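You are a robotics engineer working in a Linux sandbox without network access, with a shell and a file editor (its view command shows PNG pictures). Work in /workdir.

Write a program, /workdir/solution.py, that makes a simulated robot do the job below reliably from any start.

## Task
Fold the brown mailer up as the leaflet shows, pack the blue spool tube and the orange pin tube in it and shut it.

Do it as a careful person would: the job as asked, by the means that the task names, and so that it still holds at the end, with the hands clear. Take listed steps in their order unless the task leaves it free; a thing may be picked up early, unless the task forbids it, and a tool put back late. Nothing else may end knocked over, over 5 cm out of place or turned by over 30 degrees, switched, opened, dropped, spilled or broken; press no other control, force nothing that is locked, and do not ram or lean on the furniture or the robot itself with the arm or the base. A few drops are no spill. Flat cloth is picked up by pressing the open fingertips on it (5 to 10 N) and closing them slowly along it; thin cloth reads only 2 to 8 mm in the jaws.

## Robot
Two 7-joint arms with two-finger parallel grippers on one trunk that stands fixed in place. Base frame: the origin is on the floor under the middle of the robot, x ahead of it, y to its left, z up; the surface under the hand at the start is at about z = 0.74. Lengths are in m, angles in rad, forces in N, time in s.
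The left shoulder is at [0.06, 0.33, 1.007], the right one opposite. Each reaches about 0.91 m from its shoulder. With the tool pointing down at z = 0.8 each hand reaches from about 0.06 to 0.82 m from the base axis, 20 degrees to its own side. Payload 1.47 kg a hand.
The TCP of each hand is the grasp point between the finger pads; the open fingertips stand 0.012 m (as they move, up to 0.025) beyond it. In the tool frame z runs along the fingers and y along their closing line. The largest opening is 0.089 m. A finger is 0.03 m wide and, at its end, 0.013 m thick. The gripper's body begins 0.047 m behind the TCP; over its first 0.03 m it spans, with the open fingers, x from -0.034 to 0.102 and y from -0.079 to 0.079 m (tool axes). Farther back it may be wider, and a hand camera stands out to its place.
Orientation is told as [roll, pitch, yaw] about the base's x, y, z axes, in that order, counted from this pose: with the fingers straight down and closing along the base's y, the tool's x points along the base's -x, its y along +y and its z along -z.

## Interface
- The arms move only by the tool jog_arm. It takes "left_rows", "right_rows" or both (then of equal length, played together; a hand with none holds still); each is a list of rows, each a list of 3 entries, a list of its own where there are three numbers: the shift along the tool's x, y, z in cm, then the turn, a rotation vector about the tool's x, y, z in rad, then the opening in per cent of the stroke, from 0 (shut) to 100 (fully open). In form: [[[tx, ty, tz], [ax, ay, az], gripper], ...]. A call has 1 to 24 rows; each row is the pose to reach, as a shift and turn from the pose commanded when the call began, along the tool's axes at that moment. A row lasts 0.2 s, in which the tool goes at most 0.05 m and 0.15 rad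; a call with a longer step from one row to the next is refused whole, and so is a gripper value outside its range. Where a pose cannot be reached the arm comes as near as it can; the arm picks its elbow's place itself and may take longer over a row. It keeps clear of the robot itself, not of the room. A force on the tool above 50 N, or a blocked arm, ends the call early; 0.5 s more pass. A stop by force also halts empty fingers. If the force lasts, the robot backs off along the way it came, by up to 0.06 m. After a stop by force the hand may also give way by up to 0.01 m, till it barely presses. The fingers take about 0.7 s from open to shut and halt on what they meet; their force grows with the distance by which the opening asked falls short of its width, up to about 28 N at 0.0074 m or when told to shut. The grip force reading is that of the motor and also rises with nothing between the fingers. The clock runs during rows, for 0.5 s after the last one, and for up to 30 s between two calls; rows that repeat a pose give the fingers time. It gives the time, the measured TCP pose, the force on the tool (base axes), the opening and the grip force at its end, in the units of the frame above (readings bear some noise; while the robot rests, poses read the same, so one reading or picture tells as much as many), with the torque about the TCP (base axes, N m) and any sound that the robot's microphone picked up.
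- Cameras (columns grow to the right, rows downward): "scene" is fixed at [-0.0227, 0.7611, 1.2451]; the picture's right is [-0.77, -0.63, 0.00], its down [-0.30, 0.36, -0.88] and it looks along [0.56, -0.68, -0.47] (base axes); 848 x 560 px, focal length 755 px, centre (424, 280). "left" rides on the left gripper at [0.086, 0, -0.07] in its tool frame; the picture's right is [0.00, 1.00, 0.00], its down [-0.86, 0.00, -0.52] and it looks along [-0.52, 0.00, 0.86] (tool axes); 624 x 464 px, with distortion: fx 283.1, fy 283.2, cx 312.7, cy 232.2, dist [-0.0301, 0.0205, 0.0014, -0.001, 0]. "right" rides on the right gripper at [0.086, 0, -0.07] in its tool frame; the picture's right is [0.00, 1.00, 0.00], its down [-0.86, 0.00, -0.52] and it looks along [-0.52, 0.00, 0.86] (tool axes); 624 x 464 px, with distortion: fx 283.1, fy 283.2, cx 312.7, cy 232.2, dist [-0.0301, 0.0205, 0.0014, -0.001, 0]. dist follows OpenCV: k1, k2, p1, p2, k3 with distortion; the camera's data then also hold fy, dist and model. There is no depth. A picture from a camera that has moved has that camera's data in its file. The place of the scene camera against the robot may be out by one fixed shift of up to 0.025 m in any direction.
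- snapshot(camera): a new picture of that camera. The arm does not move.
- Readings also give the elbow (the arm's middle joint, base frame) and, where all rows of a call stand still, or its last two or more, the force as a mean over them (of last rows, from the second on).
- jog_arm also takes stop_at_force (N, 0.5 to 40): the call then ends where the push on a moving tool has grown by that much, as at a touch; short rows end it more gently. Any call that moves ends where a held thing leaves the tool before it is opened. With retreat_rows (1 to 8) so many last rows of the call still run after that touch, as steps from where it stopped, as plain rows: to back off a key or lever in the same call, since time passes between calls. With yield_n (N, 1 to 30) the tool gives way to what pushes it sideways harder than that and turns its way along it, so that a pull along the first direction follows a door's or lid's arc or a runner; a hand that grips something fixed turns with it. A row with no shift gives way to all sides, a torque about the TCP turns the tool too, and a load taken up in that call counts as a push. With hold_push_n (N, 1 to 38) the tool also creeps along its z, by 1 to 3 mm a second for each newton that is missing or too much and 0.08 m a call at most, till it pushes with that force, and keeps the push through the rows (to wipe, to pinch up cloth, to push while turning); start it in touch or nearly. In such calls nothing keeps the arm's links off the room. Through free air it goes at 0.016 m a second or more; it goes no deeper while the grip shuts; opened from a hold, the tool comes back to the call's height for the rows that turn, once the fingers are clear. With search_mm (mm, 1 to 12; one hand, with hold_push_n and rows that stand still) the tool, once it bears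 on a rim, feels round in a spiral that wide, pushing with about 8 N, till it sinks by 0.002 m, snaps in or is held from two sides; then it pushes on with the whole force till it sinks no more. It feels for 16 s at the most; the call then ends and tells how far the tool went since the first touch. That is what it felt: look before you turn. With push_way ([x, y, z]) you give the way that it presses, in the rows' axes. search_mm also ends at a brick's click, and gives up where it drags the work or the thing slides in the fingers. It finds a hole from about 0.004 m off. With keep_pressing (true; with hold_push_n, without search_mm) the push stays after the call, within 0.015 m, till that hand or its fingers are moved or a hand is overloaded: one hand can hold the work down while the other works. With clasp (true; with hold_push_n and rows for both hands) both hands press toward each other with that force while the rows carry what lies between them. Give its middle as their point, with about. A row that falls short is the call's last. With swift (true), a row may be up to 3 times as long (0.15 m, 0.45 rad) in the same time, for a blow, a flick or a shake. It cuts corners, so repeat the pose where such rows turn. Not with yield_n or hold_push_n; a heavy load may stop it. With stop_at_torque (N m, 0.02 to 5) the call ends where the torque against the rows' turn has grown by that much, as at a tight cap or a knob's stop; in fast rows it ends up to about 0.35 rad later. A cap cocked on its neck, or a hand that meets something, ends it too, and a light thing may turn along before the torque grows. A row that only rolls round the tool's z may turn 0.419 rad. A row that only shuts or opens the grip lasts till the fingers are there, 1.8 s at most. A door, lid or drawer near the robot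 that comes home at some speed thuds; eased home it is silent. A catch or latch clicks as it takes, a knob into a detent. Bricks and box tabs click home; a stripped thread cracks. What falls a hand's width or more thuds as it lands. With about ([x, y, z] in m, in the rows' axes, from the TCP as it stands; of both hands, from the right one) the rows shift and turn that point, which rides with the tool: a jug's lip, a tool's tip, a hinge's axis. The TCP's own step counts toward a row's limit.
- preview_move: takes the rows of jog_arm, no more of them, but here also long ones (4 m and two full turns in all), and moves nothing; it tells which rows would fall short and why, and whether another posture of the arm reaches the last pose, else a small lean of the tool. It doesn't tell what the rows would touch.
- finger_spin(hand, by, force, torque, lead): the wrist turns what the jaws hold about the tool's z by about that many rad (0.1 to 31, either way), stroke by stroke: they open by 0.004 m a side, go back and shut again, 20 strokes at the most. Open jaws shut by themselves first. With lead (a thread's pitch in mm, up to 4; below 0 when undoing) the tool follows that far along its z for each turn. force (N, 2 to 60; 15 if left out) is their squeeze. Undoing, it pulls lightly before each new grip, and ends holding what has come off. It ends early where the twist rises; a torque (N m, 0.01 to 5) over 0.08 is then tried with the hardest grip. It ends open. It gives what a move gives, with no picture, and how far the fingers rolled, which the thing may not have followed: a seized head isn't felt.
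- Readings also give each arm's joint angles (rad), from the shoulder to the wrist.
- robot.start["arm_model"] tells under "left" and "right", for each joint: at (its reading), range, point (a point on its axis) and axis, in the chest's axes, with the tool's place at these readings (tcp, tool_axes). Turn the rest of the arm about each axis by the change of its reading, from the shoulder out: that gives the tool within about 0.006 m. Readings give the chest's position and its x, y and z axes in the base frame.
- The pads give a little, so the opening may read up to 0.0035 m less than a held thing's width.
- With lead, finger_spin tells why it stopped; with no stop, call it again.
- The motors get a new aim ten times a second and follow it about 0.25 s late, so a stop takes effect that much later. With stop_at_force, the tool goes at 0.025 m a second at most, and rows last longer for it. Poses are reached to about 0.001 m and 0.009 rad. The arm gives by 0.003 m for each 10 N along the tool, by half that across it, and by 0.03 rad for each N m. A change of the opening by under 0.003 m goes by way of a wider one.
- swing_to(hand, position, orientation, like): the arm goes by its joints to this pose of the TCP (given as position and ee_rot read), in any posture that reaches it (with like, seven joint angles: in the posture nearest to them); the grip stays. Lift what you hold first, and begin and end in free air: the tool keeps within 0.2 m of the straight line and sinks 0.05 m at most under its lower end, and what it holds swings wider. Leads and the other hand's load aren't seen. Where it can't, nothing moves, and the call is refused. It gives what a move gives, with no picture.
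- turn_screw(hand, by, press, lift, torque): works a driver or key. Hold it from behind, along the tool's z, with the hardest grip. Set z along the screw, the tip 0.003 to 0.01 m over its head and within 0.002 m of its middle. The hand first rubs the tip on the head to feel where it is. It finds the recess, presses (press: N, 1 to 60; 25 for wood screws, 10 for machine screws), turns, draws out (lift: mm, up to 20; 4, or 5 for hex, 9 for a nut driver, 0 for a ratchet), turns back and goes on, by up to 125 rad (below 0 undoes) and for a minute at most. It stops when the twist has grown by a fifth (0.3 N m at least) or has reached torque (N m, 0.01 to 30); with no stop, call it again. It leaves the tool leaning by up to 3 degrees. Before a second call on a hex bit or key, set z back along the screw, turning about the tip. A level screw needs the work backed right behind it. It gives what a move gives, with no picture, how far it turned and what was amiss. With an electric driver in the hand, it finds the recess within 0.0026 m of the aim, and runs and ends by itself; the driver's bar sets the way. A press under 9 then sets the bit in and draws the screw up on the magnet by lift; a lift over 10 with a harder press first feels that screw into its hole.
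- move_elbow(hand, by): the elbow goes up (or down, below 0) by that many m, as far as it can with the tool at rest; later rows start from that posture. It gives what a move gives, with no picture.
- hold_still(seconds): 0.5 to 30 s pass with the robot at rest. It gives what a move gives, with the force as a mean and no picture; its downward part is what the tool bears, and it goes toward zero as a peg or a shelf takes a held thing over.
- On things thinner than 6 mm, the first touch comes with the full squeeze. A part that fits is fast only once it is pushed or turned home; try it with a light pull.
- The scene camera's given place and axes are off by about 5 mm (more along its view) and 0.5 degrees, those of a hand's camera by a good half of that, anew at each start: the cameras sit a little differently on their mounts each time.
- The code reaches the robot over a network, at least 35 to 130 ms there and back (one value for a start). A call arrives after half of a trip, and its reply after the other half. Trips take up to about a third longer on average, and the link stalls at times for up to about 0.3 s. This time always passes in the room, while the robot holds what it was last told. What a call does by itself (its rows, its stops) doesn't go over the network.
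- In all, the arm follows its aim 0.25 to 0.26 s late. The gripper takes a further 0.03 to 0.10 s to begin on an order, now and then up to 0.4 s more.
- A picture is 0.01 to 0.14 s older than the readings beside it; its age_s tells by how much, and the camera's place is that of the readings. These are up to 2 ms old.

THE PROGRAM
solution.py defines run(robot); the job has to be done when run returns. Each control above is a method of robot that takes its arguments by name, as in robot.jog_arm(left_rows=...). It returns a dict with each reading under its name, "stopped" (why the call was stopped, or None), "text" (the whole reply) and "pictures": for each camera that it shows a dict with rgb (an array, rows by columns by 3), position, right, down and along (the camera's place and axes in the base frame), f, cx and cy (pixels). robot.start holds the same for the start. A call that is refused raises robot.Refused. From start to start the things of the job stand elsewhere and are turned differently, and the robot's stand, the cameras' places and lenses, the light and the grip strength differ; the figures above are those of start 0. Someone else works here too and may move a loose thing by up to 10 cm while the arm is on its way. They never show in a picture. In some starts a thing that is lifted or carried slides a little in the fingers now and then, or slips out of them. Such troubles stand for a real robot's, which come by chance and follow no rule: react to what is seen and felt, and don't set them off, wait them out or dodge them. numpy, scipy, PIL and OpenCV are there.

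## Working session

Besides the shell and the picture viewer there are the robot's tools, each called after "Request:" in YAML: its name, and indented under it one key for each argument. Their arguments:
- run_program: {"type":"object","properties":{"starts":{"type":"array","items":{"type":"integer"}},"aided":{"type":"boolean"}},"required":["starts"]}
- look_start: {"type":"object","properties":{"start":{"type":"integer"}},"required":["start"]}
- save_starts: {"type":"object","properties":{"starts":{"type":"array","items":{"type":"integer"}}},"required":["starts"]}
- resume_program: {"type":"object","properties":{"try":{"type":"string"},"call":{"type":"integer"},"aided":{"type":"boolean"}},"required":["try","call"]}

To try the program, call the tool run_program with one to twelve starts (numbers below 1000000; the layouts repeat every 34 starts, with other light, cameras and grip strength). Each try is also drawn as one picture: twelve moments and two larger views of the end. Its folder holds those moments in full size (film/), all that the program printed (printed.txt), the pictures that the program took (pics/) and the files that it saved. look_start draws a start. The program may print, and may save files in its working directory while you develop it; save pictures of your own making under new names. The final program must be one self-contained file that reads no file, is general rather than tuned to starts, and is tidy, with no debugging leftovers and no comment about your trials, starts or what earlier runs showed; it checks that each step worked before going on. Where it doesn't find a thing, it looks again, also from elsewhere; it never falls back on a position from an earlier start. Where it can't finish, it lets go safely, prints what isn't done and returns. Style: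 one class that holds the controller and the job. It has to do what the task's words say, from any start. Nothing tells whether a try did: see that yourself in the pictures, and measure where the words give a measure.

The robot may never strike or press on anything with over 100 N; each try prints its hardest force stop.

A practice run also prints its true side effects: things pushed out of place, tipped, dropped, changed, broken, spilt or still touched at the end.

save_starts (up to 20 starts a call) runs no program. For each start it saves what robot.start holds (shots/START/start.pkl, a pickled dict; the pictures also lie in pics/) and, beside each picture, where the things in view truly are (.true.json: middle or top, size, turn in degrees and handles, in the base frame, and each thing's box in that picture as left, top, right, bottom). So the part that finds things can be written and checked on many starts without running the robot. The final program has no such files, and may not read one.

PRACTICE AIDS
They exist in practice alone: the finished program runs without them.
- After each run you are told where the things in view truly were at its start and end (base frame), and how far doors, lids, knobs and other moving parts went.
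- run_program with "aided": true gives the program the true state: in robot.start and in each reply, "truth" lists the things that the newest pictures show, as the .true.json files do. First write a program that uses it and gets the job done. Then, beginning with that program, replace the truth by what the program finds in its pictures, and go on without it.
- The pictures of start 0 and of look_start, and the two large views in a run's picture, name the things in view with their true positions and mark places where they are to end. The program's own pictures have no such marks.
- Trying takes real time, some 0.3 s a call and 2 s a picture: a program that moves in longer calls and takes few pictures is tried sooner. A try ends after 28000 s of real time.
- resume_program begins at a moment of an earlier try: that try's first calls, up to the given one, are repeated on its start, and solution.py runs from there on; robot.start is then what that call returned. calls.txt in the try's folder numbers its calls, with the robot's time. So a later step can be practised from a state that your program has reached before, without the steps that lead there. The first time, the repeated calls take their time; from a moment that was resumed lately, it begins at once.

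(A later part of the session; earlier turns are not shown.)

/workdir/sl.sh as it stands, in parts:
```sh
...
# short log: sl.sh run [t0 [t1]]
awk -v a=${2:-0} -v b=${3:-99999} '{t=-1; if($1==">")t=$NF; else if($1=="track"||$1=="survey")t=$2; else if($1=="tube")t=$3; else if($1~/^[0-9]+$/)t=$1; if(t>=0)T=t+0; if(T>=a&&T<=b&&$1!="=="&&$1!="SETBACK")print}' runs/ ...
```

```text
truly, parts that move: brown mailer left front ear turns from 90 (shut) to 0 (open) degrees: -0 at the start, -4.6 to 158 on the way, 89.4 at the end; brown mailer right inner wall turns from 90 (shut) to 0 (open) degrees: -0 at the start, -0 to 109.4 on the way, 89.5 at the end; brown mailer right wall top turns from 90 (shut) to 0 (open) degrees: -0 at the start, -0.3 to 99.2 on the way, 89.8 at the end; brown mailer right front ear turns from 90 (shut) to 0 (open) degrees: -0 at the start, -4.6 to 158.8 on the way, 89.4 at the end; brown mailer left inner wall turns from 90 (shut) to 0 (open) degrees: -0 at the start, -0 to 109.4 on the way, 87.6 at the end; brown mailer left wall top turns from 90 (shut) to 0 (open) degrees: -0 at the start, -0 to 99.4 on the way, 91.7 at the end; brown mailer right outer wall turns from 90 (shut) to 0 (open) degrees: -0 at the start, -0 to 90.4 on the way, 89.6 at the end; brown mailer left outer wall turns from 90 (shut) to 0 (open) degrees: -0 at the start, -0 to 90.4 on the way, 89.5 at the end
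Stopped: the lid does not stay shut. Not done: shut the lid.

start 4: the program ran to its end; ended at 933 s after 524 calls; force stops 0; side effects: none; picture: runs/047_start4/film.png
truly, at the start (base frame, m): brown mailer middle [0.564, 0.262, 0.741], turned 161.0 degrees; blue spool tube middle [0.487, 0.524, 0.753], turned -145.0 degrees; brown mailer inside top [0.563, 0.258, 0.743], turned 161.0 degrees; orange pin tube middle [0.438, -0.202, 0.753], turned -101.0 degrees; brown mailer tuck flap middle [0.488, 0.039, 0.741], turned to -0.0 degrees (shut 90.0, open 0.0); brown mailer lid middle [0.512, 0.11, 0.741], turned to -0.0 degrees (shut 90.0, open 0.0); brown mailer right lid wing middle [0.419, 0.142, 0.741], turned to 0.0 degrees (shut 90.0, open 0.0); brown mailer right front ear middle [0.488, 0.372, 0.741], turned to -0.0 degrees (shut 90.0, open 0.0); brown mailer left lid wing middle [0.605, 0.078, 0.741], turned to 0.0 degrees (shut 90.0, open 0.0); brown mailer right inner wall middle [0.391, 0.321, 0.741], turned to -0.0 degrees (shut 90.0, open 0.0); brown mailer back wall middle [0.538, 0.185, 0.741], turned to -0.0 degrees (shut 90.0, open 0.0); brown mailer right wall top middle [0.421, 0.311, 0.741], turned to -0.0 degrees (shut 90.0, open 0.0); brown mailer right outer wall middle [0.452, 0.3, 0.741], turned to -0.0 degrees (shut 90.0, open 0.0); brown mailer right back ear middle [0.437, 0.222, 0.741], turned to 0.0 degrees (shut 90.0, open 0.0); brown mailer front wall middle [0.59, 0.338, 0.741], turned to 0.0 degrees (shut 90.0, open 0.0); brown mailer left back ear middle [0.64, 0.152, 0.741], turned to 0.0 degrees (shut 90.0, open 0.0)
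truly, at the end (base frame, m): brown mailer middle [0.504, 0.019, 0.741], turned -95.0 degrees; blue spool tube middle [0.519, 0.015, 0.756], turned 83.0 degrees; orange pin tube middle [0.481, 0.021, 0.756], turned -96.0 degrees; brown mailer right lid wing middle [0.494, -0.057, 0.812], turned to 91.6 degrees (shut 90.0, open 0.0); brown mailer left lid wing middle [0.507, 0.095, 0.812], turned to 91.0 degrees (shut 90.0, open 0.0); brown mailer right wall top middle [0.497, -0.066, 0.8], turned to 91.5 degrees (shut 90.0, open 0.0); brown mailer left wall top middle [0.511, 0.103, 0.8], turned to 92.5 degrees (shut 90.0, open 0.0); brown mailer right outer wall middle [0.497, -0.07, 0.771], turned to 89.5 degrees (shut 90.0, open 0.0); brown mailer left outer wall middle [0.511, 0.107, 0.771], turned to 89.5 degrees (shut 90.0, open 0.0); brown mailer right inner wall middle [0.497, -0.063, 0.772], turned to 87.8 degrees (shut 90.0, open 0.0); brown mailer left inner wall middle [0.51, 0.1, 0.771], turned to 86.8 degrees (shut 90.0, open 0.0); brown mailer tuck flap middle [0.447, 0.023, 0.855], turned to 42.8 degrees (shut 90.0, open 0.0); brown mailer lid middle [0.513, 0.018, 0.829], turned to 53.3 degrees (shut 90.0, open 0.0); brown mailer back wall middle [0.554, 0.014, 0.771], turned to 91.3 degrees (shut 90.0, open 0.0); brown mailer front wall middle [0.453, 0.023, 0.771], turned to 91.3 degrees (shut 90.0, open 0.0); leaflet middle [0.924, 0.12, 0.873], turned -90.0 degrees
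truly, parts that move: brown mailer tuck flap turns from 90 (shut) to 0 (open) degrees: -0 at the start, -0.7 to 91.5 on the way, 42.8 at the end; brown mailer lid turns from 90 (shut) to 0 (open) degrees: -0 at the start, -0.6 to 86.7 on the way, 53.3 at the end; brown mailer right lid wing turns from 90 (shut) to 0 (open) degrees: 0 at the start, 0 to 156.9 on the way, 91.6 at the end; brown mailer right front ear turns from 90 (shut) to 0 (open) degrees: -0 at the start, -4.5 to 160 on the way, 89.4 at the end; brown mailer left lid wing turns from 90 (shut) to 0 (open) degrees: 0 at the start, 0 to 156.8 on the way, 91 at the end; brown mailer right inner wall turns from 90 (shut) to 0 (open) degrees: -0 at the start, -0 to 109.5 on the way, 87.8 at the end; brown mailer back wall turns from 90 (shut) to 0 (open) degrees: -0 at the start, -0.1 to 149.5 on the way, 91.3 at the end; brown mailer right wall top turns from 90 (shut) to 0 (open) degrees: -0 at the start, -0.4 to 99.2 on the way, 91.5 at the end
Stopped: the lid does not stay shut. Not done: shut the lid.

start 5: the program ran to its end; ended at 935 s after 490 calls; force stops 0; side effects: none; picture: runs/047_start5/film.png
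truly, at the start (base frame, m): brown mailer middle [0.593, 0.072, 0.741], turned -49.0 degrees; blue spool tube middle [0.541, 0.472, 0.753], turned 179.0 degrees; brown mailer inside top [0.596, 0.074, 0.743], turned -49.0 degrees; orange pin tube middle [0.418, -0.264, 0.753], turned -50.0 degrees; brown mailer left inner wall middle [0.473, 0.209, 0.741], turned to 0.0 degrees (shut 90.0, open 0.0); brown mailer left wall top middle [0.494, 0.185, 0.741], turned to 0.0 degrees (shut 90.0, open 0.0); brown mailer left outer wall middle [0.515, 0.16, 0.741], turned to -0.0 degrees (shut 90.0, open 0.0); brown mailer left front ear middle [0.463, 0.1, 0.741], turned to -0.0 degrees (shut 90.0, open 0.0); brown mailer front wall middle [0.533, 0.018, 0.741], turned to 0.0 degrees (shut 90.0, open 0.0); brown mailer left back ear middle [0.582, 0.205, 0.741], turned to 0.0 degrees (shut 90.0, open 0.0); brown mailer right front ear middle [0.605, -0.061, 0.741], turned to -0.0 degrees (shut 90.0, open 0.0); brown mailer left lid wing middle [0.649, 0.252, 0.741], turned to 0.0 degrees (shut 90.0, open 0.0); brown mailer back wall middle [0.654, 0.125, 0.741], turned to 0.0 degrees (shut 90.0, open 0.0); brown mailer right outer wall middle [0.671, -0.017, 0.741], turned to -0.0 degrees (shut 90.0, open 0.0)
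truly, at the end (base frame, m): brown mailer middle [0.509, 0.025, 0.741], turned -93.0 degrees; blue spool tube middle [0.524, 0.021, 0.756], turned 85.0 degrees; orange pin tube middle [0.484, 0.025, 0.756], turned 86.0 degrees; brown mailer left wall top middle [0.514, 0.11, 0.8], turned to 89.1 degrees (shut 90.0, open 0.0); brown mailer left lid wing middle [0.509, 0.101, 0.806], turned to 91.5 degrees (shut 90.0, open 0.0); brown mailer right wall top middle [0.504, -0.06, 0.801], turned to 88.3 degrees (shut 90.0, open 0.0); brown mailer right lid wing middle [0.5, -0.052, 0.806], turned to 90.0 degrees (shut 90.0, open 0.0); brown mailer left outer wall middle [0.514, 0.113, 0.771], turned to 89.5 degrees (shut 90.0, open 0.0); brown mailer right outer wall middle [0.503, -0.064, 0.771], turned to 89.5 degrees (shut 90.0, open 0.0); brown mailer right inner wall middle [0.504, -0.057, 0.772], turned to 91.0 degrees (shut 90.0, open 0.0); brown mailer tuck flap middle [0.452, 0.028, 0.865], turned to -9.5 degrees (shut 90.0, open 0.0); brown mailer lid middle [0.515, 0.024, 0.825], turned to 59.7 degrees (shut 90.0, open 0.0); brown mailer back wall middle [0.56, 0.022, 0.771], turned to 91.3 degrees (shut 90.0, open 0.0); brown mailer front wall middle [0.457, 0.028, 0.771], turned to 89.3 degrees (shut 90.0, open 0.0); leaflet middle [0.924, 0.12, 0.873], turned -90.0 degrees
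truly, parts that move: brown mailer left inner wall turns from 90 (shut) to 0 (open) degrees: 0 at the start, 0 to 108.9 on the way, 90 at the end; brown mailer left wall top turns from 90 (shut) to 0 (open) degrees: 0 at the start, 0 to 98.8 on the way, 89.1 at the end; brown mailer left outer wall turns from 90 (shut) to 0 (open) degrees: -0 at the start, -0.1 to 90.4 on the way, 89.5 at the end; brown mailer left front ear turns from 90 (shut) to 0 (open) degrees: -0 at the start, -3.9 to 158.2 on the way, 89.4 at the end; brown mailer front wall turns from 90 (shut) to 0 (open) degrees: 0 at the start, -0.1 to 136.6 on the way, 89.3 at the end; brown mailer left back ear turns from 90 (shut) to 0 (open) degrees: 0 at the start, -38.6 to 154.9 on the way, 89.5 at the end; brown mailer right front ear turns from 90 (shut) to 0 (open) degrees: -0 at the start, -3.9 to 160.7 on the way, 89.4 at the end; brown mailer left lid wing turns from 90 (shut) to 0 (open) degrees: 0 at the start, 0 to 157.5 on the way, 91.5 at the end
Stopped: the lid does not stay shut. Not done: shut the lid.

start 6: the program ran to its end; ended at 886 s after 472 calls; force stops 0; side effects: none; picture: runs/047_start6/film.png
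truly, at the start (base frame, m): brown mailer middle [0.608, 0.113, 0.741], turned -74.0 degrees; blue spool tube middle [0.63, 0.321, 0.753], turned 95.0 degrees; brown mailer inside top [0.612, 0.115, 0.743], turned -74.0 degrees; orange pin tube middle [0.758, -0.18, 0.753], turned -105.0 degrees; brown mailer left front ear middle [0.502, 0.195, 0.741], turned to -0.0 degrees (shut 90.0, open 0.0); brown mailer left wall top middle [0.567, 0.259, 0.741], turned to -0.0 degrees (shut 90.0, open 0.0); brown mailer left inner wall middle [0.558, 0.289, 0.741], turned to -0.0 degrees (shut 90.0, open 0.0); brown mailer left outer wall middle [0.576, 0.227, 0.741], turned to -0.0 degrees (shut 90.0, open 0.0); brown mailer right inner wall middle [0.659, -0.062, 0.741], turned to -0.0 degrees (shut 90.0, open 0.0); brown mailer right wall top middle [0.65, -0.032, 0.741], turned to -0.0 degrees (shut 90.0, open 0.0); brown mailer right front ear middle [0.561, -0.012, 0.741], turned to -0.0 degrees (shut 90.0, open 0.0); brown mailer front wall middle [0.531, 0.091, 0.741], turned to 0.0 degrees (shut 90.0, open 0.0); brown mailer right outer wall middle [0.641, 0.0, 0.741], turned to -0.0 degrees (shut 90.0, open 0.0); brown mailer left back ear middle [0.655, 0.239, 0.741], turned to 0.0 degrees (shut 90.0, open 0.0); brown mailer back wall middle [0.686, 0.136, 0.741], turned to -0.0 degrees (shut 90.0, open 0.0); brown mailer right back ear middle [0.714, 0.032, 0.741], turned to 0.0 degrees (shut 90.0, open 0.0)
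truly, at the end (base frame, m): brown mailer middle [0.512, 0.021, 0.741], turned -92.0 degrees; blue spool tube middle [0.535, 0.016, 0.756], turned 85.0 degrees; orange pin tube middle [0.499, 0.022, 0.756], turned -95.0 degrees; brown mailer left lid wing middle [0.512, 0.098, 0.813], turned to 91.5 degrees (shut 90.0, open 0.0); brown mailer left wall top middle [0.515, 0.106, 0.8], turned to 91.5 degrees (shut 90.0, open 0.0); brown mailer right lid wing middle [0.507, -0.055, 0.813], turned to 91.3 degrees (shut 90.0, open 0.0); brown mailer right wall top middle [0.509, -0.064, 0.8], turned to 90.3 degrees (shut 90.0, open 0.0); brown mailer left outer wall middle [0.515, 0.11, 0.771], turned to 89.5 degrees (shut 90.0, open 0.0); brown mailer left inner wall middle [0.514, 0.103, 0.772], turned to 87.8 degrees (shut 90.0, open 0.0); brown mailer right outer wall middle [0.509, -0.067, 0.771], turned to 89.5 degrees (shut 90.0, open 0.0); brown mailer right front ear middle [0.477, -0.063, 0.772], turned to 89.4 degrees (shut 90.0, open 0.0); brown mailer left front ear middle [0.482, 0.107, 0.772], turned to 89.4 degrees (shut 90.0, open 0.0); brown mailer right inner wall middle [0.509, -0.06, 0.772], turned to 89.0 degrees (shut 90.0, open 0.0); brown mailer lid middle [0.522, 0.021, 0.83], turned to 53.4 degrees (shut 90.0, open 0.0); brown mailer tuck flap middle [0.458, 0.023, 0.85], turned to 57.2 degrees (shut 90.0, open 0.0); brown mailer back wall middle [0.563, 0.019, 0.771], turned to 90.5 degrees (shut 90.0, open 0.0)
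truly, parts that move: brown mailer left front ear turns from 90 (shut) to 0 (open) degrees: -0 at the start, -5.5 to 156.5 on the way, 89.4 at the end; brown mailer left wall top turns from 90 (shut) to 0 (open) degrees: -0 at the start, -0 to 99.2 on the way, 91.5 at the end; brown mailer left inner wall turns from 90 (shut) to 0 (open) degrees: -0 at the start, -0 to 109.8 on the way, 87.8 at the end; brown mailer left outer wall turns from 90 (shut) to 0 (open) degrees: -0 at the start, -0.1 to 90.4 on the way, 89.5 at the end; brown mailer right inner wall turns from 90 (shut) to 0 (open) degrees: -0 at the start, -0 to 110.3 on the way, 89 at the end; brown mailer right wall top turns from 90 (shut) to 0 (open) degrees: -0 at the start, -0.3 to 99.1 on the way, 90.3 at the end; brown mailer right front ear turns from 90 (shut) to 0 (open) degrees: -0 at the start, -5.5 to 160.2 on the way, 89.4 at the end; brown mailer front wall turns from 90 (shut) to 0 (open) degrees: 0 at the start, -0.9 to 137.5 on the way, 83.8 at the end
Stopped: the lid does not stay shut. Not done: shut the lid.

start 7: the program ran to its end; ended at 667 s after 392 calls; force stops 0; side effects: none; picture: runs/047_start7/film.png
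truly, at the start (base frame, m): brown mailer middle [0.572, -0.056, 0.741], turned -115.0 degrees; blue spool tube middle [0.535, 0.307, 0.753], turned 25.0 degrees; brown mailer inside top [0.576, -0.058, 0.743], turned -115.0 degrees; orange pin tube middle [0.474, -0.337, 0.753], turned 138.0 degrees; brown mailer left front ear middle [0.545, 0.074, 0.741], turned to -0.0 degrees (shut 90.0, open 0.0); brown mailer front wall middle [0.499, -0.023, 0.741], turned to 0.0 degrees (shut 90.0, open 0.0); brown mailer right inner wall middle [0.495, -0.222, 0.741], turned to -0.0 degrees (shut 90.0, open 0.0); brown mailer right wall top middle [0.509, -0.193, 0.741], turned to -0.0 degrees (shut 90.0, open 0.0); brown mailer right front ear middle [0.455, -0.121, 0.741], turned to -0.0 degrees (shut 90.0, open 0.0); brown mailer right outer wall middle [0.523, -0.164, 0.741], turned to -0.0 degrees (shut 90.0, open 0.0); brown mailer left outer wall middle [0.621, 0.051, 0.741], turned to -0.0 degrees (shut 90.0, open 0.0); brown mailer left wall top middle [0.635, 0.081, 0.741], turned to -0.0 degrees (shut 90.0, open 0.0); brown mailer left inner wall middle [0.649, 0.11, 0.741], turned to -0.0 degrees (shut 90.0, open 0.0); brown mailer right back ear middle [0.599, -0.187, 0.741], turned to 0.0 degrees (shut 90.0, open 0.0); brown mailer left back ear middle [0.689, 0.008, 0.741], turned to 0.0 degrees (shut 90.0, open 0.0); brown mailer back wall middle [0.646, -0.09, 0.741], turned to -0.0 degrees (shut 90.0, open 0.0)
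truly, at the end (base frame, m): brown mailer middle [0.496, 0.019, 0.741], turned -78.0 degrees; blue spool tube middle [0.513, 0.001, 0.756], turned -78.0 degrees; brown mailer inside top [0.5, 0.019, 0.743], turned -78.0 degrees; orange pin tube middle [0.467, -0.126, 0.753], turned -83.0 degrees; brown mailer right lid wing middle [0.567, -0.067, 0.851], turned to 0.7 degrees (shut 90.0, open 0.0); brown mailer left lid wing middle [0.524, 0.126, 0.851], turned to 0.9 degrees (shut 90.0, open 0.0); brown mailer right wall top middle [0.514, -0.065, 0.8], turned to 94.4 degrees (shut 90.0, open 0.0); brown mailer left wall top middle [0.477, 0.102, 0.8], turned to 91.5 degrees (shut 90.0, open 0.0); brown mailer right outer wall middle [0.515, -0.068, 0.771], turned to 89.6 degrees (shut 90.0, open 0.0); brown mailer right inner wall middle [0.513, -0.061, 0.771], turned to 84.8 degrees (shut 90.0, open 0.0); brown mailer left outer wall middle [0.477, 0.105, 0.771], turned to 89.5 degrees (shut 90.0, open 0.0); brown mailer tuck flap middle [0.547, 0.03, 0.926], turned to -0.5 degrees (shut 90.0, open 0.0); brown mailer right back ear middle [0.542, -0.058, 0.769], turned to 90.0 degrees (shut 90.0, open 0.0); brown mailer left inner wall middle [0.478, 0.098, 0.772], turned to 87.8 degrees (shut 90.0, open 0.0); brown mailer lid middle [0.546, 0.03, 0.85], turned to -1.3 degrees (shut 90.0, open 0.0); brown mailer back wall middle [0.546, 0.03, 0.771], turned to 90.6 degrees (shut 90.0, open 0.0)
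truly, parts that move: brown mailer left front ear turns from 90 (shut) to 0 (open) degrees: -0 at the start, -5.9 to 159.4 on the way, 89.4 at the end; brown mailer front wall turns from 90 (shut) to 0 (open) degrees: 0 at the start, 0 to 137.7 on the way, 91 at the end; brown mailer right inner wall turns from 90 (shut) to 0 (open) degrees: -0 at the start, -0 to 109.3 on the way, 84.8 at the end; brown mailer right wall top turns from 90 (shut) to 0 (open) degrees: -0 at the start, -0.4 to 99.1 on the way, 94.4 at the end; brown mailer right front ear turns from 90 (shut) to 0 (open) degrees: -0 at the start, -5.9 to 160.8 on the way, 89.5 at the end; brown mailer right outer wall turns from 90 (shut) to 0 (open) degrees: -0 at the start, -0.1 to 90.5 on the way, 89.6 at the end; brown mailer left outer wall turns from 90 (shut) to 0 (open) degrees: -0 at the start, -0.1 to 90.4 on the way, 89.5 at the end; brown mailer left wall top turns from 90 (shut) to 0 (open) degrees: -0 at the start, -0 to 99.2 on the way, 91.5 at the end
Stopped: the orange pin tube is not in the box. Not done: pack the orange pin tube, fold the right wing, fold the left wing and the flap, shut the lid.

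start 8: the program ran to its end; ended at 875 s after 485 calls; force stops 0; side effects: none; picture: runs/047_start8/film.png
truly, at the start (base frame, m): brown mailer middle [0.561, -0.095, 0.741], turned 25.0 degrees; blue spool tube middle [0.448, 0.246, 0.753], turned -50.0 degrees; brown mailer inside top [0.559, -0.091, 0.743], turned 25.0 degrees; orange pin tube middle [0.449, -0.422, 0.753], turned 174.0 degrees; brown mailer tuck flap middle [0.462, 0.12, 0.741], turned to -0.0 degrees (shut 90.0, open 0.0); brown mailer lid middle [0.494, 0.051, 0.741], turned to -0.0 degrees (shut 90.0, open 0.0); brown mailer left lid wing middle [0.404, 0.01, 0.741], turned to 0.0 degrees (shut 90.0, open 0.0); brown mailer right lid wing middle [0.583, 0.093, 0.741], turned to 0.0 degrees (shut 90.0, open 0.0); brown mailer back wall middle [0.527, -0.021, 0.741], turned to -0.0 degrees (shut 90.0, open 0.0); brown mailer left back ear middle [0.43, -0.067, 0.741], turned to 0.0 degrees (shut 90.0, open 0.0); brown mailer right back ear middle [0.625, 0.023, 0.741], turned to 0.0 degrees (shut 90.0, open 0.0); brown mailer left inner wall middle [0.395, -0.171, 0.741], turned to -0.0 degrees (shut 90.0, open 0.0); brown mailer left wall top middle [0.424, -0.158, 0.741], turned to -0.0 degrees (shut 90.0, open 0.0); brown mailer left front ear middle [0.497, -0.212, 0.741], turned to -0.0 degrees (shut 90.0, open 0.0); brown mailer left outer wall middle [0.454, -0.144, 0.741], turned to -0.0 degrees (shut 90.0, open 0.0); brown mailer right outer wall middle [0.668, -0.045, 0.741], turned to -0.0 degrees (shut 90.0, open 0.0)
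truly, at the end (base frame, m): brown mailer middle [0.491, 0.059, 0.741], turned -95.0 degrees; blue spool tube middle [0.508, 0.046, 0.756], turned -98.0 degrees; orange pin tube middle [0.47, 0.052, 0.756], turned -98.0 degrees; brown mailer right lid wing middle [0.481, -0.018, 0.808], turned to 89.4 degrees (shut 90.0, open 0.0); brown mailer right wall top middle [0.484, -0.026, 0.801], turned to 88.1 degrees (shut 90.0, open 0.0); brown mailer left wall top middle [0.499, 0.144, 0.801], turned to 87.6 degrees (shut 90.0, open 0.0); brown mailer left lid wing middle [0.494, 0.135, 0.808], turned to 91.9 degrees (shut 90.0, open 0.0); brown mailer right outer wall middle [0.484, -0.029, 0.771], turned to 89.5 degrees (shut 90.0, open 0.0); brown mailer left outer wall middle [0.499, 0.147, 0.771], turned to 89.5 degrees (shut 90.0, open 0.0); brown mailer right inner wall middle [0.484, -0.022, 0.772], turned to 91.2 degrees (shut 90.0, open 0.0); brown mailer right front ear middle [0.452, -0.023, 0.771], turned to 89.8 degrees (shut 90.0, open 0.0); brown mailer left front ear middle [0.467, 0.146, 0.771], turned to 89.4 degrees (shut 90.0, open 0.0); brown mailer tuck flap middle [0.44, 0.063, 0.872], turned to -21.2 degrees (shut 90.0, open 0.0); brown mailer lid middle [0.499, 0.058, 0.826], turned to 57.9 degrees (shut 90.0, open 0.0); brown mailer back wall middle [0.542, 0.054, 0.771], turned to 91.3 degrees (shut 90.0, open 0.0); brown mailer front wall middle [0.438, 0.064, 0.77], turned to 84.9 degrees (shut 90.0, open 0.0)
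truly, parts that move: brown mailer tuck flap turns from 90 (shut) to 0 (open) degrees: -0 at the start, -62 to 70.8 on the way, -21.2 at the end; brown mailer lid turns from 90 (shut) to 0 (open) degrees: -0 at the start, -3.4 to 94.6 on the way, 57.9 at the end; brown mailer left lid wing turns from 90 (shut) to 0 (open) degrees: 0 at the start, 0 to 157.5 on the way, 91.9 at the end; brown mailer right lid wing turns from 90 (shut) to 0 (open) degrees: 0 at the start, 0 to 154.2 on the way, 89.4 at the end; brown mailer back wall turns from 90 (shut) to 0 (open) degrees: -0 at the start, -0 to 148.5 on the way, 91.3 at the end; brown mailer left back ear turns from 90 (shut) to 0 (open) degrees: 0 at the start, -28.7 to 148.4 on the way, 89.4 at the end; brown mailer right back ear turns from 90 (shut) to 0 (open) degrees: 0 at the start, -28.7 to 161.4 on the way, 90 at the end; brown mailer left inner wall turns from 90 (shut) to 0 (open) degrees: -0 at the start, -0 to 108.9 on the way, 91.6 at the end
Stopped: the lid does not stay shut. Not done: shut the lid.

start 9: the program ran to its end; ended at 910 s after 468 calls; force stops 0; side effects: none; picture: runs/047_start9/film.png
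truly, at the start (base frame, m): brown mailer middle [0.602, -0.084, 0.741], turned -53.0 degrees; blue spool tube middle [0.602, 0.279, 0.753], turned 77.0 degrees; brown mailer inside top [0.605, -0.082, 0.743], turned -53.0 degrees; orange pin tube middle [0.768, -0.426, 0.753], turned 138.0 degrees; brown mailer left inner wall middle [0.491, 0.061, 0.741], turned to -0.0 degrees (shut 90.0, open 0.0); brown mailer left wall top middle [0.511, 0.036, 0.741], turned to -0.0 degrees (shut 90.0, open 0.0); brown mailer left outer wall middle [0.53, 0.01, 0.741], turned to -0.0 degrees (shut 90.0, open 0.0); brown mailer left front ear middle [0.473, -0.047, 0.741], turned to -0.0 degrees (shut 90.0, open 0.0); brown mailer left back ear middle [0.6, 0.049, 0.741], turned to 0.0 degrees (shut 90.0, open 0.0); brown mailer left lid wing middle [0.67, 0.091, 0.741], turned to 0.0 degrees (shut 90.0, open 0.0); brown mailer front wall middle [0.537, -0.133, 0.741], turned to 0.0 degrees (shut 90.0, open 0.0); brown mailer back wall middle [0.666, -0.036, 0.741], turned to -0.0 degrees (shut 90.0, open 0.0); brown mailer lid middle [0.73, 0.012, 0.741], turned to -0.0 degrees (shut 90.0, open 0.0); brown mailer tuck flap middle [0.79, 0.058, 0.741], turned to -0.0 degrees (shut 90.0, open 0.0); brown mailer right front ear middle [0.603, -0.218, 0.741], turned to -0.0 degrees (shut 90.0, open 0.0); brown mailer right outer wall middle [0.673, -0.179, 0.741], turned to -0.0 degrees (shut 90.0, open 0.0)
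truly, at the end (base frame, m): brown mailer middle [0.54, 0.017, 0.741], turned -102.0 degrees; blue spool tube middle [0.556, 0.014, 0.756], turned 79.0 degrees; orange pin tube middle [0.518, 0.022, 0.756], turned -103.0 degrees; brown mailer right lid wing middle [0.522, -0.057, 0.812], turned to 92.5 degrees (shut 90.0, open 0.0); brown mailer left lid wing middle [0.553, 0.093, 0.812], turned to 89.9 degrees (shut 90.0, open 0.0); brown mailer right wall top middle [0.523, -0.067, 0.8], turned to 92.8 degrees (shut 90.0, open 0.0); brown mailer left wall top middle [0.558, 0.1, 0.8], turned to 90.1 degrees (shut 90.0, open 0.0); brown mailer right outer wall middle [0.522, -0.07, 0.771], turned to 89.6 degrees (shut 90.0, open 0.0); brown mailer left outer wall middle [0.558, 0.103, 0.771], turned to 89.5 degrees (shut 90.0, open 0.0); brown mailer right inner wall middle [0.524, -0.063, 0.771], turned to 86.5 degrees (shut 90.0, open 0.0); brown mailer left inner wall middle [0.557, 0.096, 0.772], turned to 89.2 degrees (shut 90.0, open 0.0); brown mailer tuck flap middle [0.484, 0.028, 0.857], turned to 37.5 degrees (shut 90.0, open 0.0); brown mailer lid middle [0.55, 0.015, 0.829], turned to 53.5 degrees (shut 90.0, open 0.0); brown mailer front wall middle [0.491, 0.027, 0.771], turned to 91.3 degrees (shut 90.0, open 0.0); brown mailer back wall middle [0.59, 0.006, 0.771], turned to 91.3 degrees (shut 90.0, open 0.0)
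truly, parts that move: brown mailer left inner wall turns from 90 (shut) to 0 (open) degrees: -0 at the start, -0 to 109.3 on the way, 89.2 at the end; brown mailer left wall top turns from 90 (shut) to 0 (open) degrees: -0 at the start, -0 to 93 on the way, 90.1 at the end; brown mailer left outer wall turns from 90 (shut) to 0 (open) degrees: -0 at the start, -0 to 90.4 on the way, 89.5 at the end; brown mailer left front ear turns from 90 (shut) to 0 (open) degrees: -0 at the start, -6.9 to 157.9 on the way, 89.4 at the end; brown mailer left back ear turns from 90 (shut) to 0 (open) degrees: 0 at the start, -32.7 to 148.6 on the way, 89.5 at the end; brown mailer left lid wing turns from 90 (shut) to 0 (open) degrees: 0 at the start, 0 to 154.4 on the way, 89.9 at the end; brown mailer front wall turns from 90 (shut) to 0 (open) degrees: 0 at the start, -0.1 to 138.1 on the way, 91.3 at the end; brown mailer back wall turns from 90 (shut) to 0 (open) degrees: -0 at the start, -0 to 149.5 on the way, 91.3 at the end
Stopped: the lid does not stay shut. Not done: shut the lid.

start 10: the program ran to its end; ended at 805 s after 434 calls; force stops 0; side effects: none; picture: runs/047_start10/film.png
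truly, at the start (base frame, m): brown mailer middle [0.656, 0.181, 0.741], turned 157.0 degrees; blue spool tube middle [0.611, 0.512, 0.753], turned 26.0 degrees; brown mailer inside top [0.654, 0.177, 0.743], turned 157.0 degrees; orange pin tube middle [0.542, -0.298, 0.753], turned -39.0 degrees; brown mailer tuck flap middle [0.564, -0.037, 0.741], turned to -0.0 degrees (shut 90.0, open 0.0); brown mailer right lid wing middle [0.503, 0.071, 0.741], turned to 0.0 degrees (shut 90.0, open 0.0); brown mailer lid middle [0.594, 0.033, 0.741], turned to -0.0 degrees (shut 90.0, open 0.0); brown mailer right inner wall middle [0.487, 0.252, 0.741], turned to -0.0 degrees (shut 90.0, open 0.0); brown mailer right wall top middle [0.517, 0.239, 0.741], turned to -0.0 degrees (shut 90.0, open 0.0); brown mailer right outer wall middle [0.547, 0.227, 0.741], turned to -0.0 degrees (shut 90.0, open 0.0); brown mailer left lid wing middle [0.684, -0.005, 0.741], turned to 0.0 degrees (shut 90.0, open 0.0); brown mailer right back ear middle [0.526, 0.149, 0.741], turned to 0.0 degrees (shut 90.0, open 0.0); brown mailer back wall middle [0.624, 0.106, 0.741], turned to -0.0 degrees (shut 90.0, open 0.0); brown mailer right front ear middle [0.587, 0.296, 0.741], turned to -0.0 degrees (shut 90.0, open 0.0); brown mailer left back ear middle [0.724, 0.066, 0.741], turned to 0.0 degrees (shut 90.0, open 0.0)
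truly, at the end (base frame, m): brown mailer middle [0.499, 0.019, 0.741], turned -92.0 degrees; brown mailer right wall top middle [0.495, -0.066, 0.8], turned to 93.1 degrees (shut 90.0, open 0.0); brown mailer left wall top middle [0.502, 0.104, 0.8], turned to 92.1 degrees (shut 90.0, open 0.0); brown mailer right outer wall middle [0.495, -0.069, 0.771], turned to 89.5 degrees (shut 90.0, open 0.0); brown mailer left outer wall middle [0.502, 0.108, 0.771], turned to 89.5 degrees (shut 90.0, open 0.0); brown mailer right lid wing middle [0.499, -0.058, 0.777], turned to 90.2 degrees (shut 90.0, open 0.0); brown mailer left lid wing middle [0.505, 0.095, 0.777], turned to 91.2 degrees (shut 90.0, open 0.0); brown mailer right inner wall middle [0.495, -0.062, 0.771], turned to 86.2 degrees (shut 90.0, open 0.0); brown mailer left inner wall middle [0.502, 0.1, 0.771], turned to 87.2 degrees (shut 90.0, open 0.0); brown mailer right front ear middle [0.466, -0.065, 0.77], turned to 89.4 degrees (shut 90.0, open 0.0); brown mailer lid middle [0.501, 0.019, 0.798], turned to 93.7 degrees (shut 90.0, open 0.0); brown mailer tuck flap middle [0.451, 0.021, 0.77], turned to 85.6 degrees (shut 90.0, open 0.0); brown mailer back wall middle [0.551, 0.017, 0.771], turned to 89.0 degrees (shut 90.0, open 0.0); brown mailer front wall middle [0.447, 0.021, 0.771], turned to 89.2 degrees (shut 90.0, open 0.0)
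truly, parts that move: brown mailer tuck flap turns from 90 (shut) to 0 (open) degrees: -0 at the start, -0 to 99.4 on the way, 85.6 at the end; brown mailer right lid wing turns from 90 (shut) to 0 (open) degrees: 0 at the start, 0 to 154.7 on the way, 90.2 at the end; brown mailer lid turns from 90 (shut) to 0 (open) degrees: -0 at the start, -3.9 to 93.8 on the way, 93.7 at the end; brown mailer right inner wall turns from 90 (shut) to 0 (open) degrees: -0 at the start, -0 to 109 on the way, 86.2 at the end; brown mailer right wall top turns from 90 (shut) to 0 (open) degrees: -0 at the start, -0.4 to 99.1 on the way, 93.1 at the end; brown mailer right outer wall turns from 90 (shut) to 0 (open) degrees: -0 at the start, -0.2 to 90.4 on the way, 89.5 at the end; brown mailer left lid wing turns from 90 (shut) to 0 (open) degrees: 0 at the start, 0 to 156.3 on the way, 91.2 at the end; brown mailer right back ear turns from 90 (shut) to 0 (open) degrees: 0 at the start, -33.9 to 159.2 on the way, 89.4 at the end
The mailer is folded, packed and shut.

start 11: the program ran to its end; ended at 901 s after 467 calls; force stops 0; side effects: none; picture: runs/047_start11/film.png
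truly, at the start (base frame, m): brown mailer middle [0.57, -0.183, 0.741], turned -107.0 degrees; blue spool tube middle [0.511, 0.041, 0.753], turned 95.0 degrees; brown mailer inside top [0.574, -0.184, 0.743], turned -107.0 degrees; orange pin tube middle [0.619, -0.406, 0.753], turned 29.0 degrees; brown mailer right inner wall middle [0.516, -0.357, 0.741], turned to -0.0 degrees (shut 90.0, open 0.0); brown mailer right wall top middle [0.525, -0.327, 0.741], turned to -0.0 degrees (shut 90.0, open 0.0); brown mailer right outer wall middle [0.535, -0.295, 0.741], turned to -0.0 degrees (shut 90.0, open 0.0); brown mailer right front ear middle [0.462, -0.262, 0.741], turned to -0.0 degrees (shut 90.0, open 0.0); brown mailer right back ear middle [0.614, -0.309, 0.741], turned to 0.0 degrees (shut 90.0, open 0.0); brown mailer left front ear middle [0.526, -0.057, 0.741], turned to -0.0 degrees (shut 90.0, open 0.0); brown mailer front wall middle [0.493, -0.159, 0.741], turned to 0.0 degrees (shut 90.0, open 0.0); brown mailer right lid wing middle [0.694, -0.324, 0.741], turned to 0.0 degrees (shut 90.0, open 0.0); brown mailer left wall top middle [0.615, -0.039, 0.741], turned to -0.0 degrees (shut 90.0, open 0.0); brown mailer back wall middle [0.648, -0.207, 0.741], turned to -0.0 degrees (shut 90.0, open 0.0); brown mailer left inner wall middle [0.624, -0.008, 0.741], turned to -0.0 degrees (shut 90.0, open 0.0); brown mailer left outer wall middle [0.605, -0.07, 0.741], turned to -0.0 degrees (shut 90.0, open 0.0)
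truly, at the end (base frame, m): brown mailer middle [0.503, 0.017, 0.741], turned -94.0 degrees; brown mailer right wall top middle [0.497, -0.068, 0.8], turned to 92.7 degrees (shut 90.0, open 0.0); brown mailer left wall top middle [0.51, 0.102, 0.8], turned to 90.0 degrees (shut 90.0, open 0.0); brown mailer right outer wall middle [0.497, -0.071, 0.771], turned to 89.5 degrees (shut 90.0, open 0.0); brown mailer left outer wall middle [0.51, 0.106, 0.771], turned to 89.5 degrees (shut 90.0, open 0.0); brown mailer right lid wing middle [0.502, -0.059, 0.777], turned to 92.1 degrees (shut 90.0, open 0.0); brown mailer left lid wing middle [0.513, 0.093, 0.777], turned to 91.7 degrees (shut 90.0, open 0.0); brown mailer left inner wall middle [0.509, 0.099, 0.772], turned to 89.3 degrees (shut 90.0, open 0.0); brown mailer right inner wall middle [0.497, -0.064, 0.771], turned to 86.6 degrees (shut 90.0, open 0.0); brown mailer left back ear middle [0.539, 0.1, 0.77], turned to 89.4 degrees (shut 90.0, open 0.0); brown mailer lid middle [0.506, 0.017, 0.798], turned to 94.2 degrees (shut 90.0, open 0.0); brown mailer tuck flap middle [0.456, 0.021, 0.77], turned to 85.1 degrees (shut 90.0, open 0.0); brown mailer front wall middle [0.452, 0.021, 0.771], turned to 91.2 degrees (shut 90.0, open 0.0); brown mailer back wall middle [0.555, 0.013, 0.771], turned to 88.5 degrees (shut 90.0, open 0.0)
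truly, parts that move: brown mailer right inner wall turns from 90 (shut) to 0 (open) degrees: -0 at the start, -0 to 108.9 on the way, 86.6 at the end; brown mailer right wall top turns from 90 (shut) to 0 (open) degrees: -0 at the start, -0.4 to 99 on the way, 92.7 at the end; brown mailer right outer wall turns from 90 (shut) to 0 (open) degrees: -0 at the start, -0.1 to 90.4 on the way, 89.5 at the end; brown mailer right front ear turns from 90 (shut) to 0 (open) degrees: -0 at the start, -3.9 to 159.6 on the way, 89.4 at the end; brown mailer right back ear turns from 90 (shut) to 0 (open) degrees: 0 at the start, -34.2 to 158.4 on the way, 89.5 at the end; brown mailer left front ear turns from 90 (shut) to 0 (open) degrees: -0 at the start, -3.9 to 161.5 on the way, 89.4 at the end; brown mailer front wall turns from 90 (shut) to 0 (open) degrees: 0 at the start, 0 to 136.6 on the way, 91.2 at the end; brown mailer right lid wing turns from 90 (shut) to 0 (open) degrees: 0 at the start, 0 to 157 on the way, 92.1 at the end
Stopped: the lid does not stay shut. Not done: shut the lid.

start 15: the program ran to its end; ended at 849 s after 459 calls; force stops 0; side effects: none; picture: runs/047_start15/film.png
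truly, at the start (base frame, m): brown mailer middle [0.458, 0.203, 0.741], turned -125.0 degrees; blue spool tube middle [0.544, 0.433, 0.753], turned -149.0 degrees; brown mailer inside top [0.461, 0.2, 0.743], turned -125.0 degrees; orange pin tube middle [0.483, -0.143, 0.753], turned -25.0 degrees; brown mailer right back ear middle [0.462, 0.069, 0.741], turned to 0.0 degrees (shut 90.0, open 0.0); brown mailer right lid wing middle [0.534, 0.03, 0.741], turned to 0.0 degrees (shut 90.0, open 0.0); brown mailer left front ear middle [0.454, 0.336, 0.741], turned to -0.0 degrees (shut 90.0, open 0.0); brown mailer right wall top middle [0.372, 0.079, 0.741], turned to -0.0 degrees (shut 90.0, open 0.0); brown mailer right outer wall middle [0.39, 0.106, 0.741], turned to -0.0 degrees (shut 90.0, open 0.0); brown mailer right inner wall middle [0.354, 0.053, 0.741], turned to -0.0 degrees (shut 90.0, open 0.0); brown mailer front wall middle [0.391, 0.249, 0.741], turned to 0.0 degrees (shut 90.0, open 0.0); brown mailer back wall middle [0.524, 0.157, 0.741], turned to -0.0 degrees (shut 90.0, open 0.0); brown mailer left outer wall middle [0.525, 0.3, 0.741], turned to -0.0 degrees (shut 90.0, open 0.0); brown mailer lid middle [0.59, 0.111, 0.741], turned to -0.0 degrees (shut 90.0, open 0.0); brown mailer left wall top middle [0.544, 0.327, 0.741], turned to -0.0 degrees (shut 90.0, open 0.0); brown mailer left inner wall middle [0.562, 0.353, 0.741], turned to -0.0 degrees (shut 90.0, open 0.0)
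truly, at the end (base frame, m): brown mailer middle [0.498, 0.021, 0.741], turned -93.0 degrees; brown mailer right wall top middle [0.494, -0.064, 0.8], turned to 93.3 degrees (shut 90.0, open 0.0); brown mailer left wall top middle [0.503, 0.107, 0.8], turned to 92.6 degrees (shut 90.0, open 0.0); brown mailer right outer wall middle [0.494, -0.067, 0.771], turned to 89.5 degrees (shut 90.0, open 0.0); brown mailer left outer wall middle [0.503, 0.11, 0.771], turned to 89.5 degrees (shut 90.0, open 0.0); brown mailer right lid wing middle [0.495, -0.055, 0.777], turned to 92.3 degrees (shut 90.0, open 0.0); brown mailer left lid wing middle [0.504, 0.097, 0.777], turned to 92.1 degrees (shut 90.0, open 0.0); brown mailer right inner wall middle [0.494, -0.06, 0.771], turned to 86.0 degrees (shut 90.0, open 0.0); brown mailer left inner wall middle [0.503, 0.103, 0.771], turned to 86.7 degrees (shut 90.0, open 0.0); brown mailer lid middle [0.499, 0.021, 0.798], turned to 91.4 degrees (shut 90.0, open 0.0); brown mailer tuck flap middle [0.45, 0.024, 0.77], turned to 88.2 degrees (shut 90.0, open 0.0); brown mailer front wall middle [0.447, 0.024, 0.771], turned to 89.0 degrees (shut 90.0, open 0.0); brown mailer back wall middle [0.549, 0.019, 0.771], turned to 91.3 degrees (shut 90.0, open 0.0); leaflet middle [0.873, 0.051, 0.873], turned -93.0 degrees
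truly, parts that move: brown mailer right back ear turns from 90 (shut) to 0 (open) degrees: 0 at the start, -33.9 to 162.7 on the way, 89.6 at the end; brown mailer right lid wing turns from 90 (shut) to 0 (open) degrees: 0 at the start, -0.1 to 158.4 on the way, 92.3 at the end; brown mailer left front ear turns from 90 (shut) to 0 (open) degrees: -0 at the start, -4.3 to 159.7 on the way, 89.4 at the end; brown mailer right wall top turns from 90 (shut) to 0 (open) degrees: -0 at the start, -0.5 to 98.9 on the way, 93.3 at the end; brown mailer right outer wall turns from 90 (shut) to 0 (open) degrees: -0 at the start, -0.1 to 90.4 on the way, 89.5 at the end; brown mailer right inner wall turns from 90 (shut) to 0 (open) degrees: -0 at the start, -0 to 110.5 on the way, 86 at the end; brown mailer front wall turns from 90 (shut) to 0 (open) degrees: 0 at the start, 0 to 136.8 on the way, 89 at the end; brown mailer back wall turns from 90 (shut) to 0 (open) degrees: -0 at the start, -0 to 149.8 on the way, 91.3 at the end
The mailer is folded, packed and shut.
```

```bash
cd /workdir; for s in 10 3 9; do echo "--- $s"; awk '/^== 9/{f=1} f' runs/047_start$s/log.txt | sed -e 's/ [lr][tio]=90\/[0-9]*//g; s/ [lr][fb]e=90[?\/][0-9]*//g; s/  watch//; s/tuck_in://; s/press_lid:/P/' | cut -c1-150 | head -24; done
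```

```text
--- 10
== 9 shut the lid t=689 real=1813
> tuck_in l 689
 710 1477 d(1 1 0) (1 37 91 90) F(0 -1 -0) F(1 -0 17) g56.4
 713 1479 d(1 1 0) (10 72 91 90) F(0 -1 5) F(-0 -1 18) g57.1
 718 1481 d(1 1 0) (58 71 91 90) F(1 -4 3) F(-0 -1 17) g54.6
 720 1484 d(1 1 0) (68 91 91 90) F(-1 -4 4) F(-0 -1 18) g50.9
 722 1486 d(2 5 -2) (70 93 91 90) F(-1 0 4) F(2 1 17) g39.6
 725 P1464 d(2 5 -2) (87 41 91 90) F(-3 3 11) F(2 1 16) g54.7
 734 P1466 d(2 5 -2) (53 42 91 90) F(0 -0 -1) F(2 1 16) g52.5
   736 1488 lF(-2 1 0) g17.3 rF(-0 0 2) g39.9 stopped in row 4 (right hand): the held thing left the tool; the commanded pose is now the measured one 
 738 1488 d(2 3 -3) (53 42 91 90) F(1 0 -1) F(-0 0 1) g0.0
  track 748 (-19.8 498.4 -2.3) err(-0.8 -0.6 -0.3) sh0.91 lid=52 tuck=42
> tuck_in l 748
 771 1477 d(1 1 0) (53 42 91 90) F(-1 0 -1) F(-0 -2 17) g44.3
 774 1483 d(1 1 0) (59 71 91 90) F(0 -1 1) F(0 -3 17) g55.9
 776 1484 d(1 1 0) (66 95 91 90) F(1 -4 1) F(1 -3 17) g50.4
   778 1486 lF(-0 -0 0) g39.2 rF(1 0 1) g39.6 stopped in row 8 (left hand): the held thing left the tool; the commanded pose is now the measured one s
 779 1486 d(1 1 0) (76 99 91 90) F(-0 1 1) F(1 -1 19) g36.4
 782 P1464 d(1 1 0) (94 86 91 90) F(-2 0 7) F(0 -2 19) g53.8
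 791 P1466 d(1 1 0) (94 86 91 nan) F(0 0 0) F(0 -1 18) g52.5
   792 1488 lF(-1 1 0) g17.2 rF(-1 -0 0) g40.0 stopped in row 4 (right hand): the held thing left the tool; the commanded pose is now the measured one
 794 1488 d(1 1 0) (94 86 91 90) F(0 0 0) F(1 0 -0) g0.0
  track 804 (-20.1 498.6 -2.2) err(-1.1 -0.4 -0.2) sh0.92 lid=90/94 tuck=90/86
PRINT The mailer is folded, packed and shut.
--- 3
== 9 shut the lid t=715 real=1918
> tuck_in l 715
 737 1477 d(-0 -1 0) (1 37 92 90) F(0 0 0) F(1 -1 20) g56.4
 740 1479 d(-0 -1 0) (10 69 92 90) F(-1 -1 6) F(-0 -2 19) g56.8
 745 1481 d(-0 -1 0) (58 70 92 90) F(-1 -4 3) F(1 -2 19) g54.5
 747 1484 d(-0 -1 0) (71 88 92 90) F(-2 -7 4) F(0 -2 20) g50.9
 749 1486 d(1 4 -2) (80 72 92 90) F(-1 -2 3) F(1 2 17) g37.2
 752 P1464 d(1 4 -2) (87 38 92 90) F(-1 3 10) F(3 1 16) g53.6
 762 P1466 d(1 4 -2) (53 38 92 90) F(0 -0 -1) F(2 -0 16) g51.8
   763 1488 lF(-2 2 1) g17.0 rF(-1 1 0) g40.0 stopped in row 4 (right hand): the held thing left the tool; the commanded pose is now the measured one 
 765 1488 d(1 4 -2) (53 38 92 90) F(0 0 -0) F(1 0 0) g0.1
  track 775 (-19.1 506.8 -1.1) err(0.9 0.8 -0.1) sh0.97 lid=53 tuck=38
> tuck_in l 775
 798 1477 d(-1 -1 0) (53 38 92 89) F(-0 -0 -0) F(1 -2 17) g41.6
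 800 1483 d(-1 -1 0) (66 56 92 89) F(1 -1 2) F(0 -1 17) g55.8
 802 1484 d(-1 -1 0) (76 81 92 89) F(-1 -6 2) F(1 -2 17) g51.0
 805 1486 d(1 6 -4) (85 55 92 89) F(-1 -1 1) F(1 1 14) g36.4
 808 P1464 d(1 6 -4) (87 37 92 89) F(0 2 8) F(2 1 16) g53.9
 817 P1466 d(1 6 -4) (54 38 92 89) F(0 -1 1) F(2 1 16) g52.5
   818 1488 lF(-2 2 0) g25.6 rF(-1 -0 -0) g40.3 stopped in row 3 (right hand): the held thing left the tool; the commanded pose is now the measured on
 820 1488 d(1 6 -4) (54 38 92 89) F(-0 -0 0) F(0 -0 -0) g0.0
  track 830 (-17.5 514.2 -4.2) err(0.5 1.2 0.8) sh0.73 lid=53 tuck=38
> tuck_in l 830
 853 1477 d(-1 -1 -1) (54 38 92 89) F(0 -0 0) F(1 -1 17) g42.1
--- 9
== 9 shut the lid t=725 real=1873
> tuck_in l 725
 746 1477 d(1 -1 0) (1 37 90 93) F(-0 -1 0) F(1 -1 17) g56.1
 749 1479 d(1 -1 0) (11 69 90 92) F(-1 -1 4) F(-0 -2 16) g56.8
 754 1481 d(1 -1 0) (58 74 90 92) F(1 -2 2) F(0 -0 17) g54.5
 756 1484 d(1 0 0) (69 89 90 92) F(-0 -5 5) F(0 -1 16) g51.3
   757 1486 lF(-2 -2 1) g41.8 rF(-0 0 1) g39.6 stopped in row 4 (right hand): the held thing left the tool; the commanded pose is now the measured one
 759 1486 d(1 12 -3) (80 59 90 92) F(-1 -3 2) F(1 2 15) g37.2
 762 P1464 d(1 12 -3) (87 37 90 92) F(-1 3 10) F(-0 1 16) g54.1
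 772 P1466 d(1 12 -3) (53 38 90 92) F(0 0 1) F(1 1 16) g52.0
 775 1488 d(1 12 -3) (53 38 90 92) F(0 0 0) F(-1 -0 0) g0.0
  track 785 (-22.6 510.1 -3.9) err(-0.6 0.1 0.1) sh0.97 lid=53 tuck=37 rw=93
> tuck_in l 785
 810 1477 d(1 -0 -0) (53 38 90 92) F(0 1 -0) F(-1 -1 18) g41.1
 812 1483 d(1 -0 -0) (65 60 90 92) F(-0 -1 1) F(-0 -1 18) g55.9
 814 1484 d(1 -0 -0) (73 86 90 92) F(-1 -6 2) F(2 -2 17) g50.8
   816 1486 lF(-0 -1 1) g36.2 rF(-1 0 2) g39.8 stopped in row 5 (right hand): the held thing left the tool; the commanded pose is now the measured one
 818 1486 d(4 16 -4) (80 49 90 92) F(-0 -1 1) F(-0 3 18) g36.2
 821 P1464 d(4 16 -4) (87 38 90 92) F(-2 4 10) F(1 3 18) g53.6
 830 P1466 d(4 16 -4) (54 38 90 92) F(1 1 -1) F(1 4 16) g51.3
   832 1488 lF(-3 2 2) g25.8 rF(2 -0 1) g39.7 stopped in row 3 (right hand): the held thing left the tool; the commanded pose is now the measured one 
 834 1488 d(4 16 -4) (54 38 90 92) F(-1 -0 1) F(-0 -1 1) g0.1
  track 844 (-19.7 525.9 -7.7) err(-0.7 -0.1 0.3) sh0.67 lid=54 tuck=36 rw=93
> tuck_in l 844
```

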